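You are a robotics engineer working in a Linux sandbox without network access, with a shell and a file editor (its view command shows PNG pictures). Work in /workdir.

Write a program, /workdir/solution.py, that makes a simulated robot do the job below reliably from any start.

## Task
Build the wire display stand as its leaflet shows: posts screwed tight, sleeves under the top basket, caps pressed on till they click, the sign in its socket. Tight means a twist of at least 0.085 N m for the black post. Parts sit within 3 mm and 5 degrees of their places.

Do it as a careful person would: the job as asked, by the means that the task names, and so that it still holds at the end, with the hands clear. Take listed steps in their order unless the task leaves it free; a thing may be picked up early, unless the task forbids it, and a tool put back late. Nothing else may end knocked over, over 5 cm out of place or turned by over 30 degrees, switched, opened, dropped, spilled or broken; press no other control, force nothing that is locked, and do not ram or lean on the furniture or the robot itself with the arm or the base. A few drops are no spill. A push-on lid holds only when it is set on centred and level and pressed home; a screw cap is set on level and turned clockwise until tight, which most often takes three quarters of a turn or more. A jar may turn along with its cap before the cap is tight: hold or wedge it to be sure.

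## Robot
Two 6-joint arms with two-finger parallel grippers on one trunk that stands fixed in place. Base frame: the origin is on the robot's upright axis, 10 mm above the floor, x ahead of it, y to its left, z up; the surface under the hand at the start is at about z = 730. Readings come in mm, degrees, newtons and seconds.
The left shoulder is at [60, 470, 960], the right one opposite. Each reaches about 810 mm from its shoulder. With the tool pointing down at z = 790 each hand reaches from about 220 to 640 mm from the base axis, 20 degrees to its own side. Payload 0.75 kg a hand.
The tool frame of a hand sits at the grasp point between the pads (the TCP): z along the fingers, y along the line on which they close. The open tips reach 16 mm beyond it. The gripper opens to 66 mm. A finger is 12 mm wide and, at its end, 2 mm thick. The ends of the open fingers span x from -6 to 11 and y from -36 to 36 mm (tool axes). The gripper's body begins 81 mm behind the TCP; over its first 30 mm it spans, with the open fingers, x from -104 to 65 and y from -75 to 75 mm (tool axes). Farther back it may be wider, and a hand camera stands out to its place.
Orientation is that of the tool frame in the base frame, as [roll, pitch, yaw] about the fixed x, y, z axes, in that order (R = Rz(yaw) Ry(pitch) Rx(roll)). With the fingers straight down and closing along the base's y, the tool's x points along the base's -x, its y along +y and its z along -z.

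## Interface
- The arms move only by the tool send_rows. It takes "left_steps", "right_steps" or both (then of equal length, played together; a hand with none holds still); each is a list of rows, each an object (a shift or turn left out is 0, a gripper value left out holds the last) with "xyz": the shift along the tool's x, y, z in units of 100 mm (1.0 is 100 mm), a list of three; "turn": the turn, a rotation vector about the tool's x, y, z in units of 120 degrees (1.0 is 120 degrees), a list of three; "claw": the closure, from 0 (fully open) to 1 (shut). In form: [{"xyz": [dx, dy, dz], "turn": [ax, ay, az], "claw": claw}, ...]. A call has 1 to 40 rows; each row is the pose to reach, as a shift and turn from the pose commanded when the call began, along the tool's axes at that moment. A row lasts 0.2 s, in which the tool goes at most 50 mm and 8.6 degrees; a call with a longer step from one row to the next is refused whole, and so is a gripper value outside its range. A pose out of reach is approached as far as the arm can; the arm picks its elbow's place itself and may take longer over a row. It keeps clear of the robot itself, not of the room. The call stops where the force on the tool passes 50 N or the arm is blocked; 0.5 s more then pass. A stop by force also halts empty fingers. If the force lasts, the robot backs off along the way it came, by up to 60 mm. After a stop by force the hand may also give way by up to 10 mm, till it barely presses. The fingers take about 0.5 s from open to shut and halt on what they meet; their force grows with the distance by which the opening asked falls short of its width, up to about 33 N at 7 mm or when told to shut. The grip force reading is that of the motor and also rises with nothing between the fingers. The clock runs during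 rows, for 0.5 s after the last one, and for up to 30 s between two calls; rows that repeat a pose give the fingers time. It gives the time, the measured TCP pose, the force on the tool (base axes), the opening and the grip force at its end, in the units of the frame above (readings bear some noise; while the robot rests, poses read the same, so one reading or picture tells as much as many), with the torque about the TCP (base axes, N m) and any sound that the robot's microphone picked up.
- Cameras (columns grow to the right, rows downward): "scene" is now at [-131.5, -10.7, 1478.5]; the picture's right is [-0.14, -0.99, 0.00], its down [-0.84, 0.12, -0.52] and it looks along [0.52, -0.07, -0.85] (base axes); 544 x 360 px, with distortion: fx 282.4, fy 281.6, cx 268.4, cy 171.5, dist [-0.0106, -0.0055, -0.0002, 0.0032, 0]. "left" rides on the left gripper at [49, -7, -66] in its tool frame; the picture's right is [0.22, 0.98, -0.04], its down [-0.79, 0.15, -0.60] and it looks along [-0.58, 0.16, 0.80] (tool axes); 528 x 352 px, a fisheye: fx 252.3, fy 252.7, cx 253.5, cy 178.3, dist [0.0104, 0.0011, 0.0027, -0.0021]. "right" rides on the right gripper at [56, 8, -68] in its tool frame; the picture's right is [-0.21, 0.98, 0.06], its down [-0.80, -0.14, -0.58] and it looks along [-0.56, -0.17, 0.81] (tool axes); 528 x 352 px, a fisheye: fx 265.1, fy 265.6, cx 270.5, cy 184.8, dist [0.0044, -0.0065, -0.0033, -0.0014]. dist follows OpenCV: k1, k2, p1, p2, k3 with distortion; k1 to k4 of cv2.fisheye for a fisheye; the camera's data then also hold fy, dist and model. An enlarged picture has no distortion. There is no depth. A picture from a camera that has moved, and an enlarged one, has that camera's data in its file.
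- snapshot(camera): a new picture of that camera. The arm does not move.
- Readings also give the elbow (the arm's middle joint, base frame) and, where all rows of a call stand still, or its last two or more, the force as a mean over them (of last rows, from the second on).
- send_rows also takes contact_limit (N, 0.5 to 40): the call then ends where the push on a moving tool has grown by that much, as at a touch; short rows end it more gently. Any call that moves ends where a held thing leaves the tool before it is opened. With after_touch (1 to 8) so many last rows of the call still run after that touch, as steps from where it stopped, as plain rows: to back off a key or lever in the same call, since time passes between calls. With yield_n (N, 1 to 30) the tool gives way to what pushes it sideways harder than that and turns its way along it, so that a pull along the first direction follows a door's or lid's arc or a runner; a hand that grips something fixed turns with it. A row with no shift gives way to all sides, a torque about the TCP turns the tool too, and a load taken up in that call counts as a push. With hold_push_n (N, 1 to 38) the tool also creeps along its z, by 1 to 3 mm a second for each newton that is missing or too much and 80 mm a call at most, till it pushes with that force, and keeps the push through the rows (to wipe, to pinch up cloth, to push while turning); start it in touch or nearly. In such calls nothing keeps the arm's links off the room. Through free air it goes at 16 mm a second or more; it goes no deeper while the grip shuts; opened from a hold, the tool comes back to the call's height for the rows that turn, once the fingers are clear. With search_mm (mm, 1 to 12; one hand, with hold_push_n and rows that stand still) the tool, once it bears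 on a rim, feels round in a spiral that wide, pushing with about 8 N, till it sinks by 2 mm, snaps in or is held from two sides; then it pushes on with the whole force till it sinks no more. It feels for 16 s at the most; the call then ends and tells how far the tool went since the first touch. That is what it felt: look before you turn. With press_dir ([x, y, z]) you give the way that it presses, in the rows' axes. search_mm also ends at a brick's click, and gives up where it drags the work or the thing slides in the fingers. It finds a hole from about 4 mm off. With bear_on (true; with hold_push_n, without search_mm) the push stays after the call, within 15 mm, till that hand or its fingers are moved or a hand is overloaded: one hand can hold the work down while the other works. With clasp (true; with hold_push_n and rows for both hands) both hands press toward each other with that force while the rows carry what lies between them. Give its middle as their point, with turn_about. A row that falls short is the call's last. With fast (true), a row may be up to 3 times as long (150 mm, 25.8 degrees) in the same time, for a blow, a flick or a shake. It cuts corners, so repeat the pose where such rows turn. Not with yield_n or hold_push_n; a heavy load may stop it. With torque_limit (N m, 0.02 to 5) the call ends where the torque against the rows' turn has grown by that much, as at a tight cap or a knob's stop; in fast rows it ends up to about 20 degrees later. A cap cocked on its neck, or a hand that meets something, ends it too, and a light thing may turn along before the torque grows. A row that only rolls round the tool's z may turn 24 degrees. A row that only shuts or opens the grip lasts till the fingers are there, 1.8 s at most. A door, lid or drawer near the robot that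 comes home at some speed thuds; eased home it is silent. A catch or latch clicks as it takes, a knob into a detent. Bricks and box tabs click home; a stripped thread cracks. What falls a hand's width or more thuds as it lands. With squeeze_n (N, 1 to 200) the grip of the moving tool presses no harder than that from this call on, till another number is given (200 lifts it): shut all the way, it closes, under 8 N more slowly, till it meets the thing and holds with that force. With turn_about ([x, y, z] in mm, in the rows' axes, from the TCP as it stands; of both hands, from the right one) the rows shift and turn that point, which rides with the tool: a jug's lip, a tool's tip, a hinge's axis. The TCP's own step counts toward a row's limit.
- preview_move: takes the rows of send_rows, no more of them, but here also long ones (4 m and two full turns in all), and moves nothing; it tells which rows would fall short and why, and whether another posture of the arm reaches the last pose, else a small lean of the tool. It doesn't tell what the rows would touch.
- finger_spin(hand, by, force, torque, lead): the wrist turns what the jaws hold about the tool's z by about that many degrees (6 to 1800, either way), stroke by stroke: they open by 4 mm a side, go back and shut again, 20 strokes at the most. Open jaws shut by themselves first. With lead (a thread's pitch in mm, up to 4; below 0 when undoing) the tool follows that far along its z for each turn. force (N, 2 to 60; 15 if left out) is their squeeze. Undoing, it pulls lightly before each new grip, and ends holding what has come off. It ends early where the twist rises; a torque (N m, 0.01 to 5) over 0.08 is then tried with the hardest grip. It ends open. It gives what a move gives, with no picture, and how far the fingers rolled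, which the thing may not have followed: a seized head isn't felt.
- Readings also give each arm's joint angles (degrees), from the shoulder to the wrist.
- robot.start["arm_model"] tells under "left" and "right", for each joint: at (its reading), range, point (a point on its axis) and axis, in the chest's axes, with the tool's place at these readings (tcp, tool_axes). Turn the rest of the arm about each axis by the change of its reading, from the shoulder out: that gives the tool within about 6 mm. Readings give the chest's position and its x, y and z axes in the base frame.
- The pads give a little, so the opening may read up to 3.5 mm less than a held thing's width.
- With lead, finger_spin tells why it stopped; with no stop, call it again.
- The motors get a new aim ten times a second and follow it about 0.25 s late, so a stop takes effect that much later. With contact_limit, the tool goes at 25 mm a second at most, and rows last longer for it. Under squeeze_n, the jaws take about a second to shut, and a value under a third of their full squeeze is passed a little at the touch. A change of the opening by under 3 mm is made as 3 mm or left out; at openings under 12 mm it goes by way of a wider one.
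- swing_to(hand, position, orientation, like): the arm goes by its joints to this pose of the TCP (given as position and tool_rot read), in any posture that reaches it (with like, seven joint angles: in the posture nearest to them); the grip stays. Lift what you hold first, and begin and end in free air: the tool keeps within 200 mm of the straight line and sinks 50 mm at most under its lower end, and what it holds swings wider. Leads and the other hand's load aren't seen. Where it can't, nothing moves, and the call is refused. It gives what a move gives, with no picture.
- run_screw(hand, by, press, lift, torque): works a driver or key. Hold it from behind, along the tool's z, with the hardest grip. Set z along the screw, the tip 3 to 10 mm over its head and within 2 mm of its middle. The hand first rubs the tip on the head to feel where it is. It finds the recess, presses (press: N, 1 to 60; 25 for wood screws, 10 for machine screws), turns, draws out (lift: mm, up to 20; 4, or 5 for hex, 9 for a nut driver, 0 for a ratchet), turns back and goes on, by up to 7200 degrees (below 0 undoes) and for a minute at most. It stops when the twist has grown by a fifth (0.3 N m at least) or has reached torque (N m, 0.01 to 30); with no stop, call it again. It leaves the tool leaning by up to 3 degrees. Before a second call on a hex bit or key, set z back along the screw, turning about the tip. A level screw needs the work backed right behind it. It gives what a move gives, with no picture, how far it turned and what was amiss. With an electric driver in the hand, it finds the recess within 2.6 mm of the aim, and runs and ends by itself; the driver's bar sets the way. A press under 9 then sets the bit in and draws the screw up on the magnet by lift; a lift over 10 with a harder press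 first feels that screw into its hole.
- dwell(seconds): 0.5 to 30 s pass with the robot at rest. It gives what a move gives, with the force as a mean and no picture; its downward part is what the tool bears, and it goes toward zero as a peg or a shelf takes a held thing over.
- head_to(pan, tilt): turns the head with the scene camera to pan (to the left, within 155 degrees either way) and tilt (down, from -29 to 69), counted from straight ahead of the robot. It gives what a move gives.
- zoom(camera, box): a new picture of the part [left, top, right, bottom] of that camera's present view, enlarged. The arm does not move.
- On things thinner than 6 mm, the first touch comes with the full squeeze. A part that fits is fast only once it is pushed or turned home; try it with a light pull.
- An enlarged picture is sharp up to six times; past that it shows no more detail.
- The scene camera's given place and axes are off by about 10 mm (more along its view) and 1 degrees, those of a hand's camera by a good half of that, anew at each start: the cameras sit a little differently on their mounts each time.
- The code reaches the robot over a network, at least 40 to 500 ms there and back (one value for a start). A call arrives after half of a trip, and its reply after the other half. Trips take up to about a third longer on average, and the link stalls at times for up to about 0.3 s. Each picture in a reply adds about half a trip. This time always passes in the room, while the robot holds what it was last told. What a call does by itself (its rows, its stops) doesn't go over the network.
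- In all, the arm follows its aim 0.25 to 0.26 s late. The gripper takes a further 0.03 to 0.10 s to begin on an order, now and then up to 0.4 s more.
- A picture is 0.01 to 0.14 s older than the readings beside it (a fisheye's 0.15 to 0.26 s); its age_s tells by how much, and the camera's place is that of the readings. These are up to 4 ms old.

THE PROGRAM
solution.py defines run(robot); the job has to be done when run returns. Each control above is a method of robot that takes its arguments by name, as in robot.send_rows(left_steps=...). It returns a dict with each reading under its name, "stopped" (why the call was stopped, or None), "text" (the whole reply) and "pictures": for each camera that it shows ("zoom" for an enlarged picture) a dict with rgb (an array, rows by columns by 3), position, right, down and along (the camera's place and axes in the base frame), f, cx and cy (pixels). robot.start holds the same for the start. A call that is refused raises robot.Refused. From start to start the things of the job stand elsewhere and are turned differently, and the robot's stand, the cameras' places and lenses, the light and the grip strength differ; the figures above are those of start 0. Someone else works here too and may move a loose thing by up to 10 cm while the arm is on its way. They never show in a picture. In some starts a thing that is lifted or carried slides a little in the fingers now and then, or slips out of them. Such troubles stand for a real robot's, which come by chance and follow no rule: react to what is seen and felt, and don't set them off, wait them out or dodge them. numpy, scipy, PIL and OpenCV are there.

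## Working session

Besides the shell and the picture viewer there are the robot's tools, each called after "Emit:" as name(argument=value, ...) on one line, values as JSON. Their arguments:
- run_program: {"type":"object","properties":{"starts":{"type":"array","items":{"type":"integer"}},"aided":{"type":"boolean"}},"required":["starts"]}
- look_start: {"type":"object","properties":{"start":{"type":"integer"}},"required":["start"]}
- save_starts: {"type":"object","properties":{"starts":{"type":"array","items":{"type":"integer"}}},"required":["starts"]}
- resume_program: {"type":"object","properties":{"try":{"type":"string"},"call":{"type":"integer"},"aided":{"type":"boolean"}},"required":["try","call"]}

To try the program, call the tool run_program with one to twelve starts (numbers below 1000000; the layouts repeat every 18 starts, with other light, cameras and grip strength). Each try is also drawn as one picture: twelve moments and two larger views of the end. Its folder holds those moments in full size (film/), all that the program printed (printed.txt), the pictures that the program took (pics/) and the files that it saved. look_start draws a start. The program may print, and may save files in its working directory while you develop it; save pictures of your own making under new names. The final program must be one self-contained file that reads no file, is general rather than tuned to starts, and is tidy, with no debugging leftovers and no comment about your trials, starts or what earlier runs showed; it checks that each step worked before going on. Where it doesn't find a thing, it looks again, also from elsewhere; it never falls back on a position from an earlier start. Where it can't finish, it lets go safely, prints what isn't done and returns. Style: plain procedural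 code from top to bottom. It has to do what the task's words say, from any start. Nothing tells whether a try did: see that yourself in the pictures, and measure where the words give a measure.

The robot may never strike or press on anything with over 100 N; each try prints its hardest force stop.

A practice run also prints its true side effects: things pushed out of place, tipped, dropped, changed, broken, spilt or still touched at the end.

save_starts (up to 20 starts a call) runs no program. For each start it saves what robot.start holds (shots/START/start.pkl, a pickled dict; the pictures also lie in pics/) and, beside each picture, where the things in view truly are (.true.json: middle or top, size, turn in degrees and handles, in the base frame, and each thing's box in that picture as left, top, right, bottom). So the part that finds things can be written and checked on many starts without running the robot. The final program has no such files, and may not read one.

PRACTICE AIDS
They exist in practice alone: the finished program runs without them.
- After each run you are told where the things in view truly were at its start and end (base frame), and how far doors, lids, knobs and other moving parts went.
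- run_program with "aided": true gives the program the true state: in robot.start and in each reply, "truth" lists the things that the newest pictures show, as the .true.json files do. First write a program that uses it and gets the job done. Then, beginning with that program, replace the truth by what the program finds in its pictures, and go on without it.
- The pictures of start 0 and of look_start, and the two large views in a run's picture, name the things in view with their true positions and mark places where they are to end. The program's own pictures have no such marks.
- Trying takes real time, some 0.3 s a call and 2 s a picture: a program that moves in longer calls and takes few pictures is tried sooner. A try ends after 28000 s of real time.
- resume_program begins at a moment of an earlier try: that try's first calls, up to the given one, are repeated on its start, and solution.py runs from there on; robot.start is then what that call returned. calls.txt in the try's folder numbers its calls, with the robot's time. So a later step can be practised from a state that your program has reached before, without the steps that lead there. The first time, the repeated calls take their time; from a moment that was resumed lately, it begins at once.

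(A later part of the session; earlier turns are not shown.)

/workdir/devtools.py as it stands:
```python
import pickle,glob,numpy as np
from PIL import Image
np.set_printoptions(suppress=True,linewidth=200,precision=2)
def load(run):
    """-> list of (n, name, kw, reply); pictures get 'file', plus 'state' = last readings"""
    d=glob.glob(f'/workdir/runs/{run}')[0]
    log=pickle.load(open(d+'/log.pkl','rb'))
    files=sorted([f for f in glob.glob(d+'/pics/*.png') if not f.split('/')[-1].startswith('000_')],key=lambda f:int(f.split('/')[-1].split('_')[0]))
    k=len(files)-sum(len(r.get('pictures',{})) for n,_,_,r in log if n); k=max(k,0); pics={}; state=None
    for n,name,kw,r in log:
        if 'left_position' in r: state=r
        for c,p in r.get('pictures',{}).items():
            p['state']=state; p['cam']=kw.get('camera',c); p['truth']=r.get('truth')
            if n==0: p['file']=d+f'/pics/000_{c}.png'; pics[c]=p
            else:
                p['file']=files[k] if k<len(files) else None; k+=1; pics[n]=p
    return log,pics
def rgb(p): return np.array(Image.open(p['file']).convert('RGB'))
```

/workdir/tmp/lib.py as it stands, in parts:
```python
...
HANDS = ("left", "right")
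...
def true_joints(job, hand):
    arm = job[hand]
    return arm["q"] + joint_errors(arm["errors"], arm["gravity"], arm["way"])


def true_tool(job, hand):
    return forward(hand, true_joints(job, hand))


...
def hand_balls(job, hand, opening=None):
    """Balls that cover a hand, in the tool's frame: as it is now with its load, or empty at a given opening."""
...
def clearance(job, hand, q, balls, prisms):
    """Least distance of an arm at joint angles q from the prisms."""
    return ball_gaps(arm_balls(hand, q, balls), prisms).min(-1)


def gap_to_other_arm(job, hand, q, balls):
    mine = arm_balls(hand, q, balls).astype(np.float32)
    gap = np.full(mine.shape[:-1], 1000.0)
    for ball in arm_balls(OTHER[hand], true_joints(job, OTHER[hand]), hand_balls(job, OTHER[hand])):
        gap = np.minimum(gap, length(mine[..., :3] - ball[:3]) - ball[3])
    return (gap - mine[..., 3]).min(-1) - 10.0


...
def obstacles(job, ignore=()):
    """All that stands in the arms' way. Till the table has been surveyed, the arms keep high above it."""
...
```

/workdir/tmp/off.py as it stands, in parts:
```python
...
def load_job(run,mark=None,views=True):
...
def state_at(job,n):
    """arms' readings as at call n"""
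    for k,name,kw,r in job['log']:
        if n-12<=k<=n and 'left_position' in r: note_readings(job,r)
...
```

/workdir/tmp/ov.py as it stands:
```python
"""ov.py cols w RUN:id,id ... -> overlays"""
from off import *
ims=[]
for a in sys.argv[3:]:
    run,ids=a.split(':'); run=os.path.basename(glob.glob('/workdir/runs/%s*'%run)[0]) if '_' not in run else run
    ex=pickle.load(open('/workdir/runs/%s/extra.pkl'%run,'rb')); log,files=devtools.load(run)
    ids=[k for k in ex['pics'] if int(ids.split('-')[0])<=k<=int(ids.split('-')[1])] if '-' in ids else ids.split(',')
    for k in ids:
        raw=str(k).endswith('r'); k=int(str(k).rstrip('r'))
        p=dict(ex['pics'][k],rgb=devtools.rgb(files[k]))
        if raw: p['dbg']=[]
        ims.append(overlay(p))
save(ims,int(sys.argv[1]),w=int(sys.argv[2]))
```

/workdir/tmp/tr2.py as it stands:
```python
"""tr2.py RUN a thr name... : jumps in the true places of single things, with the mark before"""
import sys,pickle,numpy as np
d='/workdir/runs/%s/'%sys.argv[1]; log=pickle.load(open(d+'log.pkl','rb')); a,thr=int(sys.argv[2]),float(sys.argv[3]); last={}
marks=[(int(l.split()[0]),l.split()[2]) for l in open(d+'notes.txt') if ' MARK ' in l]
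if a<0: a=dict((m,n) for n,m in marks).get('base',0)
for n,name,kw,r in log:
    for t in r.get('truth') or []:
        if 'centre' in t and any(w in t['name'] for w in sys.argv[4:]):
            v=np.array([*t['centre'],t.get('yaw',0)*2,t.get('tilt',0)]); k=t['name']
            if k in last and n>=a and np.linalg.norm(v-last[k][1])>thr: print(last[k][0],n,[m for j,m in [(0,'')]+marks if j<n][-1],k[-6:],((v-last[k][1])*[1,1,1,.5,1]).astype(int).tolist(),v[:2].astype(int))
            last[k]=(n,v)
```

Emit:
run_program(starts=[102,103,104,105,106,107,108,109,114,115,116,117], aided=true)

```text
start 102: the program ran to its end; ended at 2154 s after 1392 calls; force stops 0; side effects: rack basket is still touched; rack post does not stay where it was left; rack base does not stay where it was left; rack cap does not stay where it was left; rack sleeve does not stay where it was left; rack sleeve does not stay where it was left; picture: runs/044_start102/film.png
truly, at the start (base frame, mm): stand base middle [595.0, 123.0, 762.0], turned -111.0 degrees; top basket middle [408.0, 116.0, 742.0], turned -96.0 degrees; price sign middle [523.0, -126.0, 770.0], turned -104.0 degrees; tapered sleeve middle [309.0, 175.0, 743.0], turned -68.0 degrees; tapered sleeve middle [631.0, -108.0, 743.0], turned -79.0 degrees; tapered sleeve middle [334.0, -190.0, 743.0], turned 31.0 degrees; tapered sleeve middle [594.0, -81.0, 743.0], turned 68.0 degrees; black post middle [457.0, 288.0, 805.0], turned 30.0 degrees; post cap middle [473.0, -135.0, 742.0], turned -139.0 degrees; black post middle [507.0, 302.0, 805.0], turned 58.0 degrees; post cap middle [322.0, -24.0, 739.0], turned 15.0 degrees; black post middle [556.0, 316.0, 805.0], turned -82.0 degrees; post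 cap middle [392.0, -194.0, 739.0], turned 113.0 degrees; black post middle [605.0, 330.0, 805.0], turned 124.0 degrees; post cap middle [426.0, -55.0, 742.0], turned -15.0 degrees; post holder middle [531.0, 309.0, 746.0], turned -74.0 degrees
truly, at the end (base frame, mm): stand base middle [399.0, 86.0, 768.0], turned -114.0 degrees; top basket middle [396.0, 79.0, 895.0], turned -114.0 degrees; price sign middle [453.0, 52.0, 925.0], turned -115.0 degrees; tapered sleeve middle [405.0, -36.0, 888.0], turned -81.0 degrees; tapered sleeve middle [489.0, 150.0, 899.0], turned -46.0 degrees; tapered sleeve middle [303.0, 9.0, 888.0], turned 124.0 degrees; black post middle [406.0, -34.0, 855.0], turned 0.0 degrees; post cap middle [405.0, -38.0, 923.0], turned -81.0 degrees; black post middle [490.0, 152.0, 865.0], turned 74.0 degrees; black post middle [305.0, 11.0, 855.0], turned -115.0 degrees; post cap middle [303.0, 8.0, 923.0], turned -154.0 degrees; black post middle [388.0, 198.0, 865.0], turned 131.0 degrees; post cap middle [489.0, 149.0, 933.0], turned -49.0 degrees; cork parts board middle [449.0, -108.0, 739.0], turned -104.0 degrees; post holder middle [531.0, 309.0, 746.0], turned -74.0 degrees; red tray middle [375.0, 565.0, 737.0], turned -78.0 degrees
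Setback: the right arm finds no clear way.
DONE []
real 2618 s, cpu 255 s

start 103: the program ran to its end; ended at 1791 s after 1258 calls; force stops 0; side effects: none; picture: runs/044_start103/film.png
truly, at the start (base frame, mm): stand base middle [614.0, 131.0, 767.0], turned -88.0 degrees; top basket middle [449.0, 120.0, 746.0], turned -89.0 degrees; price sign middle [547.0, -102.0, 775.0], turned -94.0 degrees; tapered sleeve middle [658.0, -117.0, 747.0], turned 61.0 degrees; tapered sleeve middle [375.0, -113.0, 751.0], turned -173.0 degrees; tapered sleeve middle [319.0, -113.0, 747.0], turned 162.0 degrees; tapered sleeve middle [331.0, -196.0, 747.0], turned 105.0 degrees; black post middle [439.0, 399.0, 811.0], turned -174.0 degrees; post cap middle [502.0, -200.0, 742.0], turned 46.0 degrees; black post middle [484.0, 371.0, 811.0], turned 84.0 degrees; post cap middle [381.0, -170.0, 742.0], turned 165.0 degrees; black post middle [528.0, 342.0, 811.0], turned -141.0 degrees; post cap middle [440.0, -58.0, 746.0], turned 138.0 degrees; black post middle [573.0, 313.0, 811.0], turned 51.0 degrees; post cap middle [444.0, -124.0, 746.0], turned 173.0 degrees; cork parts board middle [468.0, -97.0, 743.0], turned -94.0 degrees
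truly, at the end (base frame, mm): stand base middle [405.0, 189.0, 767.0], turned -96.0 degrees; top basket middle [406.0, 188.0, 900.0], turned -96.0 degrees; price sign middle [470.0, 182.0, 931.0], turned -96.0 degrees; tapered sleeve middle [474.0, 289.0, 898.0], turned -169.0 degrees; black post middle [358.0, 301.0, 863.0], turned -71.0 degrees; post cap middle [453.0, 78.0, 934.0], turned 156.0 degrees; black post middle [453.0, 78.0, 863.0], turned 167.0 degrees; post cap middle [337.0, 89.0, 934.0], turned -100.0 degrees; black post middle [473.0, 289.0, 863.0], turned -30.0 degrees; post cap middle [358.0, 301.0, 934.0], turned 127.0 degrees; black post middle [337.0, 89.0, 863.0], turned 153.0 degrees; post cap middle [473.0, 289.0, 934.0], turned 177.0 degrees; desk lamp middle [507.0, -429.0, 1122.0], turned -136.0 degrees; post holder middle [506.0, 356.0, 750.0], turned -123.0 degrees; ink pad lid middle [434.0, -651.0, 908.0], turned to -0.0 degrees (shut 0.0, open 175.0); red tray middle [448.0, 552.0, 741.0], turned -90.0 degrees
truly, parts that move: ink pad lid turns from 0 (shut) to 175 (open) degrees: -0 at the start, -0 to -0 on the way, -0 at the end
DONE []
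real 2278 s, cpu 203 s

start 104: the program ran to its end; ended at 2469 s after 1325 calls; force stops 0; side effects: none; picture: runs/044_start104/film.png
truly, at the start (base frame, mm): stand base middle [620.0, 67.0, 776.0], turned -92.0 degrees; top basket middle [452.0, 80.0, 755.0], turned -96.0 degrees; price sign middle [565.0, -192.0, 785.0], turned -105.0 degrees; tapered sleeve middle [689.0, -186.0, 756.0], turned -19.0 degrees; tapered sleeve middle [656.0, -114.0, 756.0], turned 27.0 degrees; black post middle [493.0, 306.0, 821.0], turned -3.0 degrees; black post middle [547.0, 306.0, 821.0], turned -110.0 degrees; black post middle [601.0, 306.0, 821.0], turned -130.0 degrees; post cap middle [628.0, -169.0, 751.0], turned 93.0 degrees; hold tag middle [322.0, -793.0, 904.0], turned -92.0 degrees; ink pad lid middle [499.0, -719.0, 917.0], turned to -0.0 degrees (shut 0.0, open 175.0); ink pad middle [499.0, -719.0, 909.0], turned 130.0 degrees; rubber stamp middle [505.0, -903.0, 942.0], turned -106.0 degrees; price block middle [472.0, 692.0, 764.0], turned -49.0 degrees; red tray middle [461.0, 561.0, 749.0], turned -117.0 degrees; desk lamp middle [524.0, -414.0, 1131.0], turned -108.0 degrees
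truly, at the end (base frame, mm): stand base middle [430.0, 28.0, 776.0], turned -105.0 degrees; top basket middle [429.0, 29.0, 913.0], turned -105.0 degrees; price sign middle [493.0, 11.0, 944.0], turned -105.0 degrees; tapered sleeve middle [458.0, -92.0, 911.0], turned 2.0 degrees; black post middle [344.0, -61.0, 875.0], turned 116.0 degrees; black post middle [516.0, 117.0, 875.0], turned 26.0 degrees; black post middle [401.0, 149.0, 875.0], turned 9.0 degrees; post cap middle [458.0, -93.0, 947.0], turned 55.0 degrees; black post middle [458.0, -93.0, 875.0], turned 16.0 degrees; desk lamp middle [524.0, -414.0, 1131.0], turned -108.0 degrees; desk lamp switch middle [578.0, -480.0, 925.0], slid to -0.0 (shut 0.0, open 2.0); post holder middle [574.0, 306.0, 759.0], turned -90.0 degrees; cork parts board middle [487.0, -172.0, 752.0], turned -105.0 degrees; red tray middle [461.0, 561.0, 749.0], turned -117.0 degrees
truly, parts that move: ink pad lid turns from 0 (shut) to 175 (open) degrees: -0 at the start, -0 to -0 on the way, -0 at the end; desk lamp switch slides from 0 (shut) to 2 (open) mm: -0 at the start, -0 to -0 on the way, -0 at the end
DONE []
real 2763 s, cpu 182 s

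start 105: the program ran to its end; ended at 603 s after 354 calls; force stops 0; side effects: none; picture: runs/044_start105/film.png
truly, at the start (base frame, mm): stand base middle [601.0, 73.0, 782.0], turned -87.0 degrees; top basket middle [414.0, 76.0, 760.0], turned -96.0 degrees; price sign middle [552.0, -131.0, 790.0], turned -91.0 degrees; tapered sleeve middle [348.0, -222.0, 761.0], turned 110.0 degrees; tapered sleeve middle [460.0, -228.0, 761.0], turned -82.0 degrees; tapered sleeve middle [477.0, -80.0, 765.0], turned 117.0 degrees; tapered sleeve middle [594.0, -230.0, 761.0], turned 25.0 degrees; black post middle [438.0, 334.0, 827.0], turned -82.0 degrees; post cap middle [338.0, -128.0, 757.0], turned -159.0 degrees; black post middle [485.0, 307.0, 827.0], turned 164.0 degrees; post cap middle [392.0, -172.0, 760.0], turned 57.0 degrees; black post middle [533.0, 279.0, 827.0], turned 63.0 degrees; post cap middle [391.0, -248.0, 757.0], turned -150.0 degrees; black post middle [580.0, 252.0, 827.0], turned 105.0 degrees; cork parts board middle [472.0, -130.0, 757.0], turned -91.0 degrees; desk lamp middle [544.0, -386.0, 1136.0], turned -131.0 degrees
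truly, at the end (base frame, mm): stand base middle [601.0, 73.0, 782.0], turned -87.0 degrees; top basket middle [582.0, 73.0, 802.0], turned 3.0 degrees; price sign middle [552.0, -131.0, 790.0], turned -91.0 degrees; tapered sleeve middle [348.0, -222.0, 761.0], turned 110.0 degrees; tapered sleeve middle [477.0, -80.0, 765.0], turned 117.0 degrees; tapered sleeve middle [594.0, -230.0, 761.0], turned 25.0 degrees; black post middle [438.0, 334.0, 827.0], turned -82.0 degrees; black post middle [485.0, 307.0, 827.0], turned 164.0 degrees; post cap middle [392.0, -172.0, 760.0], turned 57.0 degrees; black post middle [533.0, 279.0, 827.0], turned 63.0 degrees; black post middle [580.0, 252.0, 827.0], turned 105.0 degrees; desk lamp middle [544.0, -386.0, 1136.0], turned -131.0 degrees; desk lamp switch middle [567.0, -468.0, 930.0], slid to -0.0 (shut 0.0, open 2.0); red tray middle [333.0, 498.0, 755.0], turned -59.0 degrees; post holder middle [509.0, 293.0, 764.0], turned -120.0 degrees; cork parts board middle [472.0, -130.0, 757.0], turned -91.0 degrees
truly, parts that move: desk lamp switch slides from 0 (shut) to 2 (open) mm: -0 at the start, -0 to -0 on the way, -0 at the end
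Setback: the sign is not where it was.
Setback: the sign is not where it was.
Setback: the sign is not where it was.
Setback: the sign is not where it was.
Setback: the sign is not where it was.
Setback: the sign is not where it was.
undone: free the parts behind the sign []
real 660 s, cpu 107 s

start 106: the program ran to its end; ended at 835 s after 662 calls; force stops 0; side effects: none; picture: runs/044_start106/film.png
truly, at the start (base frame, mm): stand base middle [618.0, -111.0, 774.0], turned -110.0 degrees; top basket middle [450.0, -95.0, 754.0], turned -103.0 degrees; price sign middle [529.0, -288.0, 781.0], turned -90.0 degrees; tapered sleeve middle [337.0, -140.0, 755.0], turned 176.0 degrees; tapered sleeve middle [643.0, -355.0, 755.0], turned -76.0 degrees; tapered sleeve middle [547.0, -247.0, 758.0], turned -98.0 degrees; tapered sleeve middle [319.0, -291.0, 755.0], turned 35.0 degrees; black post middle [453.0, 198.0, 816.0], turned -25.0 degrees; post cap middle [464.0, -379.0, 750.0], turned -56.0 degrees; black post middle [503.0, 194.0, 816.0], turned -84.0 degrees; post cap middle [615.0, -264.0, 750.0], turned -34.0 degrees; black post middle [554.0, 190.0, 816.0], turned 34.0 degrees; post cap middle [602.0, -319.0, 750.0], turned -121.0 degrees; black post middle [605.0, 186.0, 816.0], turned 1.0 degrees; post cap middle [402.0, -362.0, 750.0], turned 137.0 degrees; cork parts board middle [454.0, -288.0, 751.0], turned -90.0 degrees
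truly, at the end (base frame, mm): stand base middle [618.0, -111.0, 774.0], turned -110.0 degrees; top basket middle [450.0, -95.0, 754.0], turned -103.0 degrees; price sign middle [529.0, -288.0, 781.0], turned -90.0 degrees; tapered sleeve middle [337.0, -140.0, 755.0], turned 176.0 degrees; tapered sleeve middle [643.0, -355.0, 755.0], turned -76.0 degrees; tapered sleeve middle [547.0, -247.0, 758.0], turned -98.0 degrees; tapered sleeve middle [319.0, -291.0, 755.0], turned 35.0 degrees; black post middle [453.0, 198.0, 816.0], turned -25.0 degrees; post cap middle [464.0, -379.0, 750.0], turned -56.0 degrees; black post middle [503.0, 194.0, 816.0], turned -84.0 degrees; post cap middle [615.0, -264.0, 750.0], turned -34.0 degrees; black post middle [554.0, 190.0, 816.0], turned 34.0 degrees; post cap middle [602.0, -319.0, 750.0], turned -121.0 degrees; black post middle [605.0, 186.0, 816.0], turned 1.0 degrees; post cap middle [402.0, -362.0, 750.0], turned 137.0 degrees; red tray middle [375.0, 398.0, 748.0], turned -69.0 degrees
  return _methods._mean(a, axis=axis, dtype=dtype,
  ret = ret.dtype.type(ret / rcount)
Setback: the right camera does not see the shelves well enough.
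Setback: the right camera does not see the shelves well enough.
Setback: the right camera does not see the shelves well enough.
Setback: the right camera does not see the shelves well enough.
Setback: the right camera does not see the shelves well enough.
Setback: the right camera does not see the shelves well enough.
real 931 s, cpu 107 s

start 107: the program ran to its end; ended at 2090 s after 1257 calls; force stops 0; side effects: none; picture: runs/044_start107/film.png
truly, at the start (base frame, mm): stand base middle [577.0, 52.0, 778.0], turned -85.0 degrees; top basket middle [389.0, 58.0, 757.0], turned 88.0 degrees; price sign middle [544.0, -185.0, 786.0], turned -95.0 degrees; tapered sleeve middle [496.0, -172.0, 762.0], turned -156.0 degrees; tapered sleeve middle [564.0, -273.0, 758.0], turned -171.0 degrees; tapered sleeve middle [452.0, -213.0, 762.0], turned -113.0 degrees; tapered sleeve middle [403.0, -284.0, 758.0], turned 66.0 degrees; black post middle [387.0, 260.0, 822.0], turned -100.0 degrees; post cap middle [368.0, -255.0, 753.0], turned -62.0 degrees; black post middle [440.0, 260.0, 822.0], turned 34.0 degrees; post cap middle [327.0, -207.0, 753.0], turned -125.0 degrees; black post middle [493.0, 260.0, 822.0], turned 153.0 degrees; post cap middle [331.0, -279.0, 753.0], turned -173.0 degrees; black post middle [547.0, 259.0, 822.0], turned -134.0 degrees; post cap middle [630.0, -141.0, 753.0], turned -172.0 degrees; cork parts board middle [466.0, -178.0, 754.0], turned -95.0 degrees
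truly, at the end (base frame, mm): stand base middle [395.0, 38.0, 778.0], turned -105.0 degrees; top basket middle [396.0, 37.0, 911.0], turned -105.0 degrees; price sign middle [458.0, 20.0, 942.0], turned -105.0 degrees; tapered sleeve middle [424.0, -81.0, 909.0], turned -106.0 degrees; black post middle [311.0, -50.0, 875.0], turned -10.0 degrees; post cap middle [367.0, 156.0, 945.0], turned 82.0 degrees; black post middle [479.0, 125.0, 875.0], turned 119.0 degrees; black post middle [367.0, 156.0, 875.0], turned -92.0 degrees; post cap middle [479.0, 125.0, 945.0], turned -50.0 degrees; black post middle [424.0, -80.0, 875.0], turned -65.0 degrees; post cap middle [424.0, -80.0, 945.0], turned 177.0 degrees; desk lamp middle [497.0, -496.0, 1134.0], turned -58.0 degrees; post holder middle [466.0, 260.0, 761.0], turned -90.0 degrees; red tray middle [394.0, 471.0, 751.0], turned -111.0 degrees; desk lamp switch middle [583.0, -498.0, 928.0], slid to -0.0 (shut 0.0, open 2.0); cork parts board middle [468.0, -178.0, 754.0], turned -95.0 degrees
truly, parts that move: desk lamp switch slides from 0 (shut) to 2 (open) mm: -0 at the start, -0 to -0 on the way, -0 at the end
DONE []
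real 2534 s, cpu 206 s

start 108: the program ran to its end; ended at 2014 s after 1135 calls; force stops 0; side effects: the hand isn't clear of rack sign; picture: runs/044_start108/film.png
truly, at the start (base frame, mm): stand base middle [617.0, 105.0, 762.0], turned -95.0 degrees; top basket middle [435.0, 87.0, 742.0], turned -96.0 degrees; price sign middle [579.0, -163.0, 771.0], turned -92.0 degrees; tapered sleeve middle [393.0, -238.0, 743.0], turned 59.0 degrees; tapered sleeve middle [489.0, -248.0, 743.0], turned 120.0 degrees; tapered sleeve middle [657.0, -83.0, 743.0], turned -72.0 degrees; tapered sleeve middle [653.0, -168.0, 743.0], turned -88.0 degrees; black post middle [475.0, 332.0, 806.0], turned 163.0 degrees; post cap middle [369.0, -109.0, 738.0], turned 70.0 degrees; black post middle [525.0, 315.0, 806.0], turned -45.0 degrees; post cap middle [382.0, -177.0, 738.0], turned 98.0 degrees; black post middle [575.0, 298.0, 806.0], turned -35.0 degrees; post cap middle [317.0, 27.0, 738.0], turned 90.0 degrees; black post middle [625.0, 280.0, 806.0], turned -4.0 degrees; post cap middle [490.0, -79.0, 738.0], turned 46.0 degrees; post holder middle [550.0, 306.0, 746.0], turned -109.0 degrees
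truly, at the end (base frame, mm): stand base middle [401.0, 28.0, 762.0], turned -90.0 degrees; top basket middle [379.0, 32.0, 782.0], turned -1.0 degrees; price sign middle [577.0, -163.0, 771.0], turned -93.0 degrees; tapered sleeve middle [654.0, -94.0, 743.0], turned -67.0 degrees; black post middle [342.0, -77.0, 858.0], turned -159.0 degrees; post cap middle [626.0, 423.0, 738.0], turned 135.0 degrees; black post middle [344.0, 135.0, 858.0], turned 8.0 degrees; post cap middle [540.0, -66.0, 738.0], turned 133.0 degrees; black post middle [459.0, 134.0, 858.0], turned 28.0 degrees; post cap middle [470.0, -164.0, 742.0], turned 74.0 degrees; black post middle [457.0, -78.0, 858.0], turned 38.0 degrees; post cap middle [349.0, 325.0, 738.0], turned -165.0 degrees; cork parts board middle [498.0, -161.0, 739.0], turned -93.0 degrees; stand leaflet middle [836.0, 113.0, 874.0], turned -81.0 degrees; desk lamp middle [553.0, -450.0, 1118.0], turned -54.0 degrees; red tray middle [394.0, 521.0, 737.0], turned -120.0 degrees
truly, parts that move: desk lamp switch slides from 0 (shut) to 2 (open) mm: -0 at the start, -0 to -0 on the way, -0 at the end
Setback: the cap is not where it was.
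Setback: the left arm finds no clear way.
Setback: no hand can move the sleeve as it has to.
Setback: no hand can move the sleeve as it has to.
Setback: no hand can move the sleeve as it has to.
Setback: no hand can move the sleeve as it has to.
Setback: no hand can move the sleeve as it has to.
Setback: no hand can move the sleeve as it has to.
RuntimeError: too many troubles
real 2239 s, cpu 324 s

start 109: the program ran to its end; ended at 2036 s after 1406 calls; force stops 0; side effects: none; picture: runs/044_start109/film.png
truly, at the start (base frame, mm): stand base middle [626.0, 73.0, 767.0], turned -102.0 degrees; top basket middle [462.0, 99.0, 746.0], turned -101.0 degrees; price sign middle [552.0, -181.0, 776.0], turned -109.0 degrees; tapered sleeve middle [440.0, -232.0, 747.0], turned 57.0 degrees; tapered sleeve middle [702.0, -142.0, 747.0], turned -108.0 degrees; tapered sleeve middle [621.0, -171.0, 747.0], turned -23.0 degrees; tapered sleeve middle [358.0, -43.0, 747.0], turned -133.0 degrees; black post middle [454.0, 291.0, 811.0], turned -5.0 degrees; post cap middle [513.0, -205.0, 746.0], turned -127.0 degrees; black post middle [505.0, 308.0, 811.0], turned 137.0 degrees; post cap middle [517.0, -164.0, 746.0], turned -52.0 degrees; black post middle [555.0, 325.0, 811.0], turned -111.0 degrees; post cap middle [347.0, -237.0, 743.0], turned 103.0 degrees; black post middle [606.0, 342.0, 811.0], turned 62.0 degrees; post cap middle [361.0, -202.0, 743.0], turned 51.0 degrees; cork parts board middle [477.0, -154.0, 744.0], turned -109.0 degrees
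truly, at the end (base frame, mm): stand base middle [425.0, 51.0, 767.0], turned -109.0 degrees; top basket middle [425.0, 51.0, 901.0], turned -110.0 degrees; price sign middle [486.0, 29.0, 932.0], turned 71.0 degrees; tapered sleeve middle [335.0, -30.0, 899.0], turned 122.0 degrees; tapered sleeve middle [515.0, 133.0, 899.0], turned -119.0 degrees; black post middle [516.0, 132.0, 864.0], turned -41.0 degrees; post cap middle [335.0, -30.0, 935.0], turned -47.0 degrees; black post middle [406.0, 171.0, 864.0], turned 110.0 degrees; post cap middle [445.0, -69.0, 935.0], turned 22.0 degrees; black post middle [335.0, -30.0, 864.0], turned 172.0 degrees; post cap middle [516.0, 132.0, 935.0], turned 78.0 degrees; black post middle [445.0, -69.0, 864.0], turned -4.0 degrees; post cap middle [406.0, 171.0, 935.0], turned -74.0 degrees; post holder middle [530.0, 316.0, 750.0], turned -71.0 degrees; red tray middle [422.0, 506.0, 740.0], turned -77.0 degrees; desk lamp middle [591.0, -442.0, 1123.0], turned -106.0 degrees
Setback: the right arm finds no clear way.
DONE []
real 2567 s, cpu 275 s

start 114: the program ran to its end; ended at 2221 s after 1541 calls; force stops 0; side effects: none; picture: runs/044_start114/film.png
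truly, at the start (base frame, mm): stand base middle [602.0, 71.0, 762.0], turned -87.0 degrees; top basket middle [431.0, 77.0, 742.0], turned 100.0 degrees; price sign middle [576.0, -156.0, 770.0], turned -103.0 degrees; tapered sleeve middle [354.0, -165.0, 743.0], turned -109.0 degrees; tapered sleeve middle [412.0, -214.0, 743.0], turned 171.0 degrees; tapered sleeve middle [685.0, -139.0, 743.0], turned 128.0 degrees; tapered sleeve middle [420.0, -268.0, 743.0], turned -163.0 degrees; black post middle [414.0, 351.0, 805.0], turned 29.0 degrees; post cap middle [360.0, -111.0, 738.0], turned 45.0 degrees; black post middle [454.0, 318.0, 805.0], turned -62.0 degrees; post cap middle [366.0, -270.0, 738.0], turned 82.0 degrees; black post middle [494.0, 285.0, 805.0], turned 71.0 degrees; post cap middle [536.0, -234.0, 738.0], turned -126.0 degrees; black post middle [534.0, 252.0, 805.0], turned -17.0 degrees; post cap middle [340.0, 38.0, 738.0], turned 117.0 degrees; post holder middle [474.0, 301.0, 746.0], turned -129.0 degrees
truly, at the end (base frame, mm): stand base middle [421.0, 75.0, 762.0], turned -110.0 degrees; top basket middle [421.0, 76.0, 892.0], turned -110.0 degrees; price sign middle [481.0, 53.0, 923.0], turned -110.0 degrees; tapered sleeve middle [510.0, 154.0, 890.0], turned -93.0 degrees; black post middle [403.0, 192.0, 856.0], turned -177.0 degrees; post cap middle [510.0, 153.0, 926.0], turned 38.0 degrees; black post middle [510.0, 153.0, 856.0], turned 106.0 degrees; post cap middle [439.0, -42.0, 926.0], turned -179.0 degrees; black post middle [332.0, -3.0, 856.0], turned -146.0 degrees; post cap middle [332.0, -3.0, 926.0], turned -127.0 degrees; black post middle [439.0, -42.0, 856.0], turned 126.0 degrees; post cap middle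 [403.0, 192.0, 926.0], turned 129.0 degrees; post holder middle [474.0, 301.0, 746.0], turned -129.0 degrees; red tray middle [355.0, 492.0, 736.0], turned -114.0 degrees; desk lamp middle [595.0, -478.0, 1118.0], turned -110.0 degrees; cork parts board middle [501.0, -139.0, 739.0], turned -103.0 degrees
Setback: the sign has not come onto its seat.
Setback: the sign has not come onto its seat.
DONE []
real 2688 s, cpu 229 s

start 115: the program ran to its end; ended at 1869 s after 1448 calls; force stops 1, the hardest at 56 N; side effects: none; picture: runs/044_start115/film.png
truly, at the start (base frame, mm): stand base middle [601.0, 92.0, 778.0], turned -78.0 degrees; top basket middle [435.0, 39.0, 757.0], turned -86.0 degrees; price sign middle [539.0, -152.0, 785.0], turned -83.0 degrees; tapered sleeve middle [504.0, -241.0, 758.0], turned 88.0 degrees; tapered sleeve middle [653.0, -180.0, 758.0], turned -115.0 degrees; tapered sleeve middle [496.0, -191.0, 762.0], turned 28.0 degrees; tapered sleeve middle [591.0, -168.0, 760.0], turned 6.0 degrees; black post middle [382.0, 280.0, 820.0], turned -169.0 degrees; post cap middle [417.0, -146.0, 757.0], turned 98.0 degrees; black post middle [433.0, 291.0, 820.0], turned -35.0 degrees; post cap middle [607.0, -90.0, 754.0], turned 64.0 degrees; black post middle [483.0, 301.0, 820.0], turned 51.0 degrees; post cap middle [336.0, -159.0, 754.0], turned -94.0 degrees; black post middle [534.0, 312.0, 820.0], turned -102.0 degrees; post cap middle [433.0, -230.0, 754.0], turned 136.0 degrees; post holder middle [458.0, 296.0, 761.0], turned -78.0 degrees
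truly, at the end (base frame, mm): stand base middle [410.0, 42.0, 778.0], turned -102.0 degrees; top basket middle [411.0, 42.0, 907.0], turned -102.0 degrees; price sign middle [473.0, 29.0, 937.0], turned -102.0 degrees; tapered sleeve middle [444.0, -71.0, 905.0], turned 46.0 degrees; black post middle [333.0, -48.0, 871.0], turned 26.0 degrees; post cap middle [333.0, -48.0, 940.0], turned 137.0 degrees; black post middle [486.0, 132.0, 871.0], turned 180.0 degrees; post cap middle [444.0, -71.0, 940.0], turned 100.0 degrees; black post middle [375.0, 155.0, 871.0], turned -104.0 degrees; post cap middle [486.0, 132.0, 940.0], turned -74.0 degrees; black post middle [444.0, -71.0, 871.0], turned 93.0 degrees; post holder middle [458.0, 295.0, 761.0], turned -79.0 degrees; red tray middle [367.0, 482.0, 752.0], turned -88.0 degrees; desk lamp middle [574.0, -458.0, 1134.0], turned -50.0 degrees; cork parts board middle [497.0, -152.0, 754.0], turned -84.0 degrees; desk lamp switch middle [659.0, -447.0, 928.0], slid to -0.0 (shut 0.0, open 2.0)
truly, parts that move: desk lamp switch slides from 0 (shut) to 2 (open) mm: -0 at the start, -0 to -0 on the way, -0 at the end
Setback: the sleeve does not go onto its seat.
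Setback: the left arm was stopped on its way: stopped (left hand): the force on the tool passed its limit at 56 N (the readings are from after the stop); the commanded pose is now the measured one.
DONE []
real 2346 s, cpu 193 s

start 116: the program ran to its end; ended at 2786 s after 1785 calls; force stops 0; side effects: none; picture: runs/044_start116/film.png
truly, at the start (base frame, mm): stand base middle [624.0, -133.0, 774.0], turned -98.0 degrees; top basket middle [451.0, -102.0, 753.0], turned -94.0 degrees; price sign middle [555.0, -322.0, 782.0], turned -98.0 degrees; tapered sleeve middle [342.0, -285.0, 754.0], turned 75.0 degrees; tapered sleeve middle [489.0, -424.0, 754.0], turned 49.0 degrees; tapered sleeve middle [653.0, -294.0, 754.0], turned 147.0 degrees; tapered sleeve middle [643.0, -354.0, 754.0], turned 114.0 degrees; black post middle [444.0, 99.0, 817.0], turned -13.0 degrees; post cap middle [562.0, -371.0, 753.0], turned -111.0 degrees; black post middle [495.0, 86.0, 817.0], turned -84.0 degrees; post cap middle [344.0, -398.0, 749.0], turned -33.0 degrees; black post middle [546.0, 74.0, 817.0], turned -103.0 degrees; post cap middle [348.0, -140.0, 749.0], turned -101.0 degrees; black post middle [597.0, 62.0, 817.0], turned 24.0 degrees; post cap middle [559.0, -432.0, 749.0], turned -43.0 degrees; price block middle [502.0, 469.0, 763.0], turned -78.0 degrees
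truly, at the end (base frame, mm): stand base middle [427.0, -23.0, 774.0], turned -86.0 degrees; top basket middle [426.0, -23.0, 905.0], turned -85.0 degrees; price sign middle [488.0, -18.0, 936.0], turned 94.0 degrees; tapered sleeve middle [491.0, -123.0, 903.0], turned -171.0 degrees; black post middle [492.0, -123.0, 869.0], turned 2.0 degrees; black post middle [361.0, 77.0, 869.0], turned -63.0 degrees; black post middle [476.0, 86.0, 869.0], turned 176.0 degrees; black post middle [378.0, -132.0, 869.0], turned -66.0 degrees; post cap middle [492.0, -123.0, 939.0], turned -174.0 degrees; red tray middle [447.0, 385.0, 748.0], turned -81.0 degrees; cork parts board middle [483.0, -310.0, 750.0], turned -98.0 degrees; price block middle [502.0, 469.0, 763.0], turned -78.0 degrees; desk lamp middle [536.0, -580.0, 1130.0], turned -141.0 degrees; post holder middle [526.0, 115.0, 757.0], turned -119.0 degrees; folded orange t-shirt middle [638.0, 387.0, 771.0]; folded orange t-shirt middle [644.0, 394.0, 751.0]
Setback: the sign does not go onto its seat.
Setback: the sign has gone down beside its socket.
DONE []
real 3597 s, cpu 247 s

start 117: the program ran to its end; ended at 2202 s after 1268 calls; force stops 0; side effects: none; picture: runs/044_start117/film.png
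truly, at the start (base frame, mm): stand base middle [607.0, 82.0, 779.0], turned -79.0 degrees; top basket middle [425.0, 115.0, 759.0], turned -95.0 degrees; price sign middle [528.0, -160.0, 787.0], turned -102.0 degrees; tapered sleeve middle [675.0, -158.0, 760.0], turned 15.0 degrees; tapered sleeve middle [465.0, -107.0, 763.0], turned -62.0 degrees; tapered sleeve middle [495.0, -244.0, 760.0], turned 163.0 degrees; tapered sleeve middle [473.0, -163.0, 763.0], turned -86.0 degrees; black post middle [467.0, 373.0, 822.0], turned -17.0 degrees; post cap middle [407.0, -34.0, 755.0], turned 89.0 degrees; black post middle [515.0, 352.0, 822.0], turned 132.0 degrees; post cap middle [314.0, -240.0, 755.0], turned 38.0 degrees; black post middle [563.0, 331.0, 822.0], turned -126.0 degrees; post cap middle [357.0, -231.0, 755.0], turned 128.0 degrees; black post middle [610.0, 310.0, 822.0], turned -36.0 degrees; post cap middle [318.0, -142.0, 755.0], turned -19.0 degrees; cork parts board middle [453.0, -144.0, 756.0], turned -102.0 degrees
truly, at the end (base frame, mm): stand base middle [388.0, 66.0, 779.0], turned -101.0 degrees; top basket middle [389.0, 66.0, 909.0], turned -101.0 degrees; price sign middle [451.0, 54.0, 940.0], turned -102.0 degrees; tapered sleeve middle [312.0, -24.0, 907.0], turned -68.0 degrees; tapered sleeve middle [423.0, -47.0, 907.0], turned -46.0 degrees; black post middle [423.0, -47.0, 873.0], turned 44.0 degrees; post cap middle [465.0, 157.0, 943.0], turned 119.0 degrees; black post middle [312.0, -24.0, 873.0], turned -164.0 degrees; post cap middle [423.0, -47.0, 943.0], turned -65.0 degrees; black post middle [353.0, 180.0, 873.0], turned -57.0 degrees; post cap middle [312.0, -24.0, 943.0], turned 92.0 degrees; black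 post middle [465.0, 157.0, 873.0], turned 35.0 degrees; post cap middle [353.0, 180.0, 943.0], turned -17.0 degrees; desk lamp middle [557.0, -425.0, 1135.0], turned -96.0 degrees; post holder middle [539.0, 342.0, 763.0], turned -114.0 degrees; red tray middle [370.0, 559.0, 753.0], turned -101.0 degrees
truly, parts that move: ink pad lid turns from 0 (shut) to 175 (open) degrees: -0 at the start, -0 to -0 on the way, -0 at the end
DONE []
real 2539 s, cpu 187 s
```

```bash
cd /workdir; for s in 102 108 109 114 115 116; do echo == $s; grep TROUBLE runs/044_start$s/notes.txt | sed 's/<run_path>.//' | cut -c1-150 | head -4; done; echo; grep -v '  fit' runs/044_start102/notes.txt | tail -22 | cut -c1-170; echo; grep -v '  fit' runs/044_start106/notes.txt | head -8 | cut -c1-200; echo;  tail -n +1 runs/044_start105/notes.txt | cut -c1-170 | grep -v 'basket\|base' | head -40
```

```text
== 102
1392 TROUBLE draw_back > park > travel > route Trouble: the right arm finds no clear way
== 108
331 TROUBLE slide_base > move_parts > relay > take > take_hold > close_in Trouble: the cap is not where it was
436 TROUBLE slide_base > move_parts > relay > put > come_above > travel > route Trouble: the left arm finds no clear way
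1009 TROUBLE fit_part > fetch > relay Trouble: no hand can move the sleeve as it has to
1036 TROUBLE fit_part > fetch > relay Trouble: no hand can move the sleeve as it has to
== 109
1327 TROUBLE fit_part > pass_on > travel > route Trouble: the right arm finds no clear way
== 114
1298 TROUBLE fit_part Trouble: the sign has not come onto its seat
1473 TROUBLE fit_part Trouble: the sign has not come onto its seat
== 115
887 TROUBLE fit_part > insert Trouble: the sleeve does not go onto its seat
893 TROUBLE recover > draw_back > park > travel > swing Trouble: the left arm was stopped on its way: stopped (left hand): the force on the tool passe
== 116
1617 TROUBLE fit_part > insert Trouble: the sign does not go onto its seat
1715 TROUBLE fit_part > insert Trouble: the sign has gone down beside its socket

1284 refused it found no way there; nothing moved
1307 probe cap 0 [-1.3   0.03  5.38] [ 0.17 -0.29 -6.2 ] [ -7.1 -16.2  -0.5]
1310 seen [ 0.08 -0.14 -6.45] [-1.35 -0.64  0.83]
1315 placed cap [ 0.58 -0.59  0.68]
1315 MARK on-cap2
1329 press 10 [ 0.1  -0.13 -0.22] [-0.7  0.8  7.8] False
1330 heard: snap
1330 press 16 [-0.36 -0.13 -0.89] [-1.2  1.4  6.9] True
1335 pressed [ 0.73 -0.31  0.19]
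1335 MARK cap2
1342 fetch sign 0 right 5.50 32.07
1352 close in sign [ 1.05 -0.24  1.05]
1353 grip right sign 2.50 [-0.61 -0.   -0.9 ]
1355 MARK has-sign0
1375 probe sign 0 [-0.07  0.11  3.11] [-0.05 -0.49 -6.71] [-1.9 -3.9  0.4]
1378 seen [-0.01 -0.37 -6.37] [-0.62  0.22  0.11]
1379 down [-0.17  1.18  0.7 ] [12.7 15.5  2.2]
1381 witness [-0.27  0.94  0.37]
1386 placed sign [0.7  0.24 0.13]
1386 MARK on-sign0
1386 MARK sign0
1392 TROUBLE draw_back > park > travel > route <run_path>.Trouble: the right arm finds no clear way

5 shelves [(0.21, 72), (0.83, 408)]
8 shelves [(0.64, 305), (0.8, 445)]
59 cal left 11 15 [0.13 0.15 0.08 0.29 0.23 0.38] [-0.02  0.34 -0.66  1.02 -0.67 -0.22]
102 cal right 20 0 nan [0. 0. 0. 0. 0. 0.]
102 TROUBLE calibrate <run_path>.Trouble: the right camera does not see the shelves well enough
110 shelves [(0.39, 92), (0.81, 379)]
113 shelves [(0.8, 330), (0.25, 53)]
117 shelves [(0.78, 396), (0.72, 483)]

5 shelves [(0.82, 498), (0.89, 690)]
50 cal left 10 18 [0.09 0.14 0.05 0.27 0.22 0.26] [-0.02 -0.19  0.48  2.48  1.71  1.76]
103 cal right 10 16 [0.08 0.12 0.07 0.3  0.25 0.23] [-0.97 -0.55  0.95  3.48 -0.15 -6.44]
103 MARK cal
142 found sign [0.49, 0.22, 0.14, 0.13, 0.13] [0.91 0.12 0.23 0.1  0.16]
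142 found post [0.69, 0.58, 0.56, 0.54] [0.7  0.67 0.73 0.69]
142 found sleeve [0.73, 0.66, 0.56, 0.54] [0.9  0.9  0.89 0.77]
142 found cap [0.95, 0.95, 0.93, 0.78, 0.25] [0.78 0.9  0.68 0.78 0.42]
142 socket [0.82 0.1 ]
142 MARK survey
153 identify cap [0.98 0.73 0.46 0.22 0.32 0.3  0.32 0.28 0.37 0.38 0.26 0.46 0.42 0.22] [ 602.25 -128.04  750.17] 0.33
153   fit 149 cap 0.96 336 [-0.38 -0.22 -0.02] [-1.29  0.   -0.31]
153   fit 153 cap 0.96 281 [ 0.01  0.01 -0.06] [-0.   -0.01  0.03]
153 MARK check
153 MARK place
181 MARK park
181 move cap [ 335.45 -125.42  751.98]
185   fit 185 cap 0.92 292 [-0.1   0.06 -0.03] [ 0.41 -0.04 -0.63]
188   fit 188 cap 0.95 307 [-0.07  0.    0.03] [-0.01 -0.1  -0.63]
190 close in cap [-0.57 -0.39  0.27]
191 grip left cap 20.70 [-0.21 -0.   -0.2 ]
194   fit 194 cap 0.98 194 [-0.03  0.01 -0.02] [ 0.47  0.04 -0.51]
199   fit 199 cap 0.99 197 [-0.06  0.02  0.02] [ 0.2  -0.26 -0.21]
205   fit 205 cap 0.94 310 [-0.01 -0.31 -0.14] [ 1.39 -0.45  0.22]
211   fit 211 sign 0.00 323 [-1.73 -0.01 -0.37] [ 0.22  0.01 -0.77]
211 TROUBLE uncover_parts > shift_board <run_path>.Trouble: the sign is not where it was
231 identify cap [0.98 0.72 0.33 0.43 0.34 0.32 0.43 0.38 0.32 0.24 0.39 0.36 0.37 0.36] [628.34 427.04 751.21] 0.21
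231   fit 228 cap 0.96 339 [ 0.32 -0.14  0.03] [-0.68 -0.67 -0.19]
231   fit 231 cap 0.97 336 [-0.01  0.    0.03] [-0.01  0.01  0.04]
238   fit 238 sign 0.00 353 [-1.76 -0.06 -0.38] [ 0.23 -0.14 -0.87]
238 TROUBLE uncover_parts > shift_board <run_path>.Trouble: the sign is not where it was
259 identify cap [0.98 0.69 0.41 0.36 0.33 0.31 0.32 0.35 0.28 0.37 0.35 0.31 0.41 0.27] [628.11 427.36 750.94] 0.02
259   fit 255 cap 0.96 330 [0.33 0.01 0.01] [-0.37 -0.77  0.09]
259   fit 259 cap 0.96 317 [-0. -0.  0.] [-0.  0.  0.]
266   fit 266 sign 0.00 336 [-1.74 -0.05 -0.36] [ 0.36 -0.12 -0.7 ]
266 TROUBLE uncover_parts > shift_board <run_path>.Trouble: the sign is not where it was
286 identify cap [0.98 0.69 0.33 0.38 0.39 0.3  0.31 0.36 0.35 0.37 0.4  0.45 0.4  0.36] [628.64 427.41 751.27] 0.05
286   fit 283 cap 0.95 333 [ 0.42  0.01 -0.06] [-1.42 -1.12 -0.35]
286   fit 286 cap 0.96 328 [-0.   -0.01  0.09] [-0.01  0.01  0.03]
293   fit 293 sign 0.00 347 [-1.73 -0.08 -0.38] [ 0.3   0.01 -0.73]
```

```bash
cd /workdir/tmp && cat > r1.py <<'E'
from off import *
job=load_job('044_start102',None,False)
for n in range(1381,1393):
    state_at(job,n); l=[x for x in job['log'] if x[0]==n][0]
    print(n,l[1],[k for k in l[2] if 'steps' in k] or l[2].get('hand'),[true_tool(job,h)[:3,3].round() for h in HANDS],[(round(float(clearance(job,h,true_joints(job,h),hand_balls(job,h),obstacles(job)))),round(float(gap_to_other_arm(job,h,true_joints(job,h),hand_balls(job,h))))) for h in HANDS],job['left']['force'],job['right']['force'])
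print([true_joints(job,h).round() for h in HANDS])
E
python r1.py; python tr2.py 044_start102 1380 2 base sign; python ov.py 3 400 044_start105:211 044_start106:65-72
```

```text
1381 zoom None [array([420., 147., 990.]), array([459.,  72., 945.])] [(47, 18), (-3, 18)] [-4.6  5.3 -1.4] [13.6 16.1  2.2]
1382 send_rows ['right_steps'] [array([420., 147., 990.]), array([459.,  72., 945.])] [(47, 18), (7, 18)] [-4.3  5.4 -0.2] [7.9 9.1 1.8]
1383 send_rows ['right_steps'] [array([420., 147., 990.]), array([458.,  70., 972.])] [(47, 29), (8, 29)] [-4.5  4.1 -2. ] [-10.4 -12.1  -3.5]
1384 dwell None [array([420., 147., 990.]), array([458.,  70., 972.])] [(47, 29), (8, 29)] [-4.9  4.1 -2.1] [-10.1 -12.7  -3.3]
1385 zoom None [array([420., 147., 990.]), array([458.,  70., 972.])] [(47, 29), (8, 29)] [-4.9  4.1 -2.1] [-10.1 -12.7  -3.3]
1386 zoom None [array([420., 147., 990.]), array([458.,  70., 972.])] [(47, 29), (8, 29)] [-4.9  4.1 -2.1] [-10.1 -12.7  -3.3]
1387 swing_to left [array([ 303.,  329., 1015.]), array([458.,  70., 972.])] [(134, 185), (8, 185)] [ 4.5 -2.2  1.4] [-10.4 -13.   -4.4]
1388 dwell None [array([ 303.,  330., 1015.]), array([458.,  70., 972.])] [(134, 185), (8, 185)] [ 4.7 -3.7  0.5] [-10.4 -11.6  -3.8]
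1389 send_rows ['right_steps'] [array([ 303.,  330., 1015.]), array([451.,  60., 943.])] [(134, 191), (2, 191)] [ 3.6 -3.4  1.6] [ 8.7 11.2  1. ]
1390 send_rows ['right_steps'] [array([ 303.,  330., 1015.]), array([437.,  43., 903.])] [(134, 207), (-4, 207)] [ 5.  -3.1  1.8] [7.2 8.8 1.2]
1391 send_rows ['right_steps'] [array([ 303.,  330., 1015.]), array([430.,  33., 895.])] [(134, 215), (-5, 215)] [ 4.9 -3.5  1. ] [7.3 9.8 7. ]
1392 send_rows ['right_steps'] [array([ 303.,  330., 1015.]), array([429.,  16., 899.])] [(134, 229), (-4, 229)] [ 4.4 -2.1  0.5] [ 1.7  0.4 15.2]
[array([ 30., -30., 130.,   0.,  55.,  -0.]), array([ 49.,  62.,  19.,  11.,  93., -14.])]
1389 1390 sign0 e sign [-2, 1, 0, 0, 4] [451  78]
1390 1391 sign0 e sign [-1, -2, 0, -1, 1] [450  76]
1391 1392 sign0 d base [6, -11, 6, -5, 3] [399  86]
1391 1392 sign0 e sign [3, -24, 5, -6, -2] [453  52]
```

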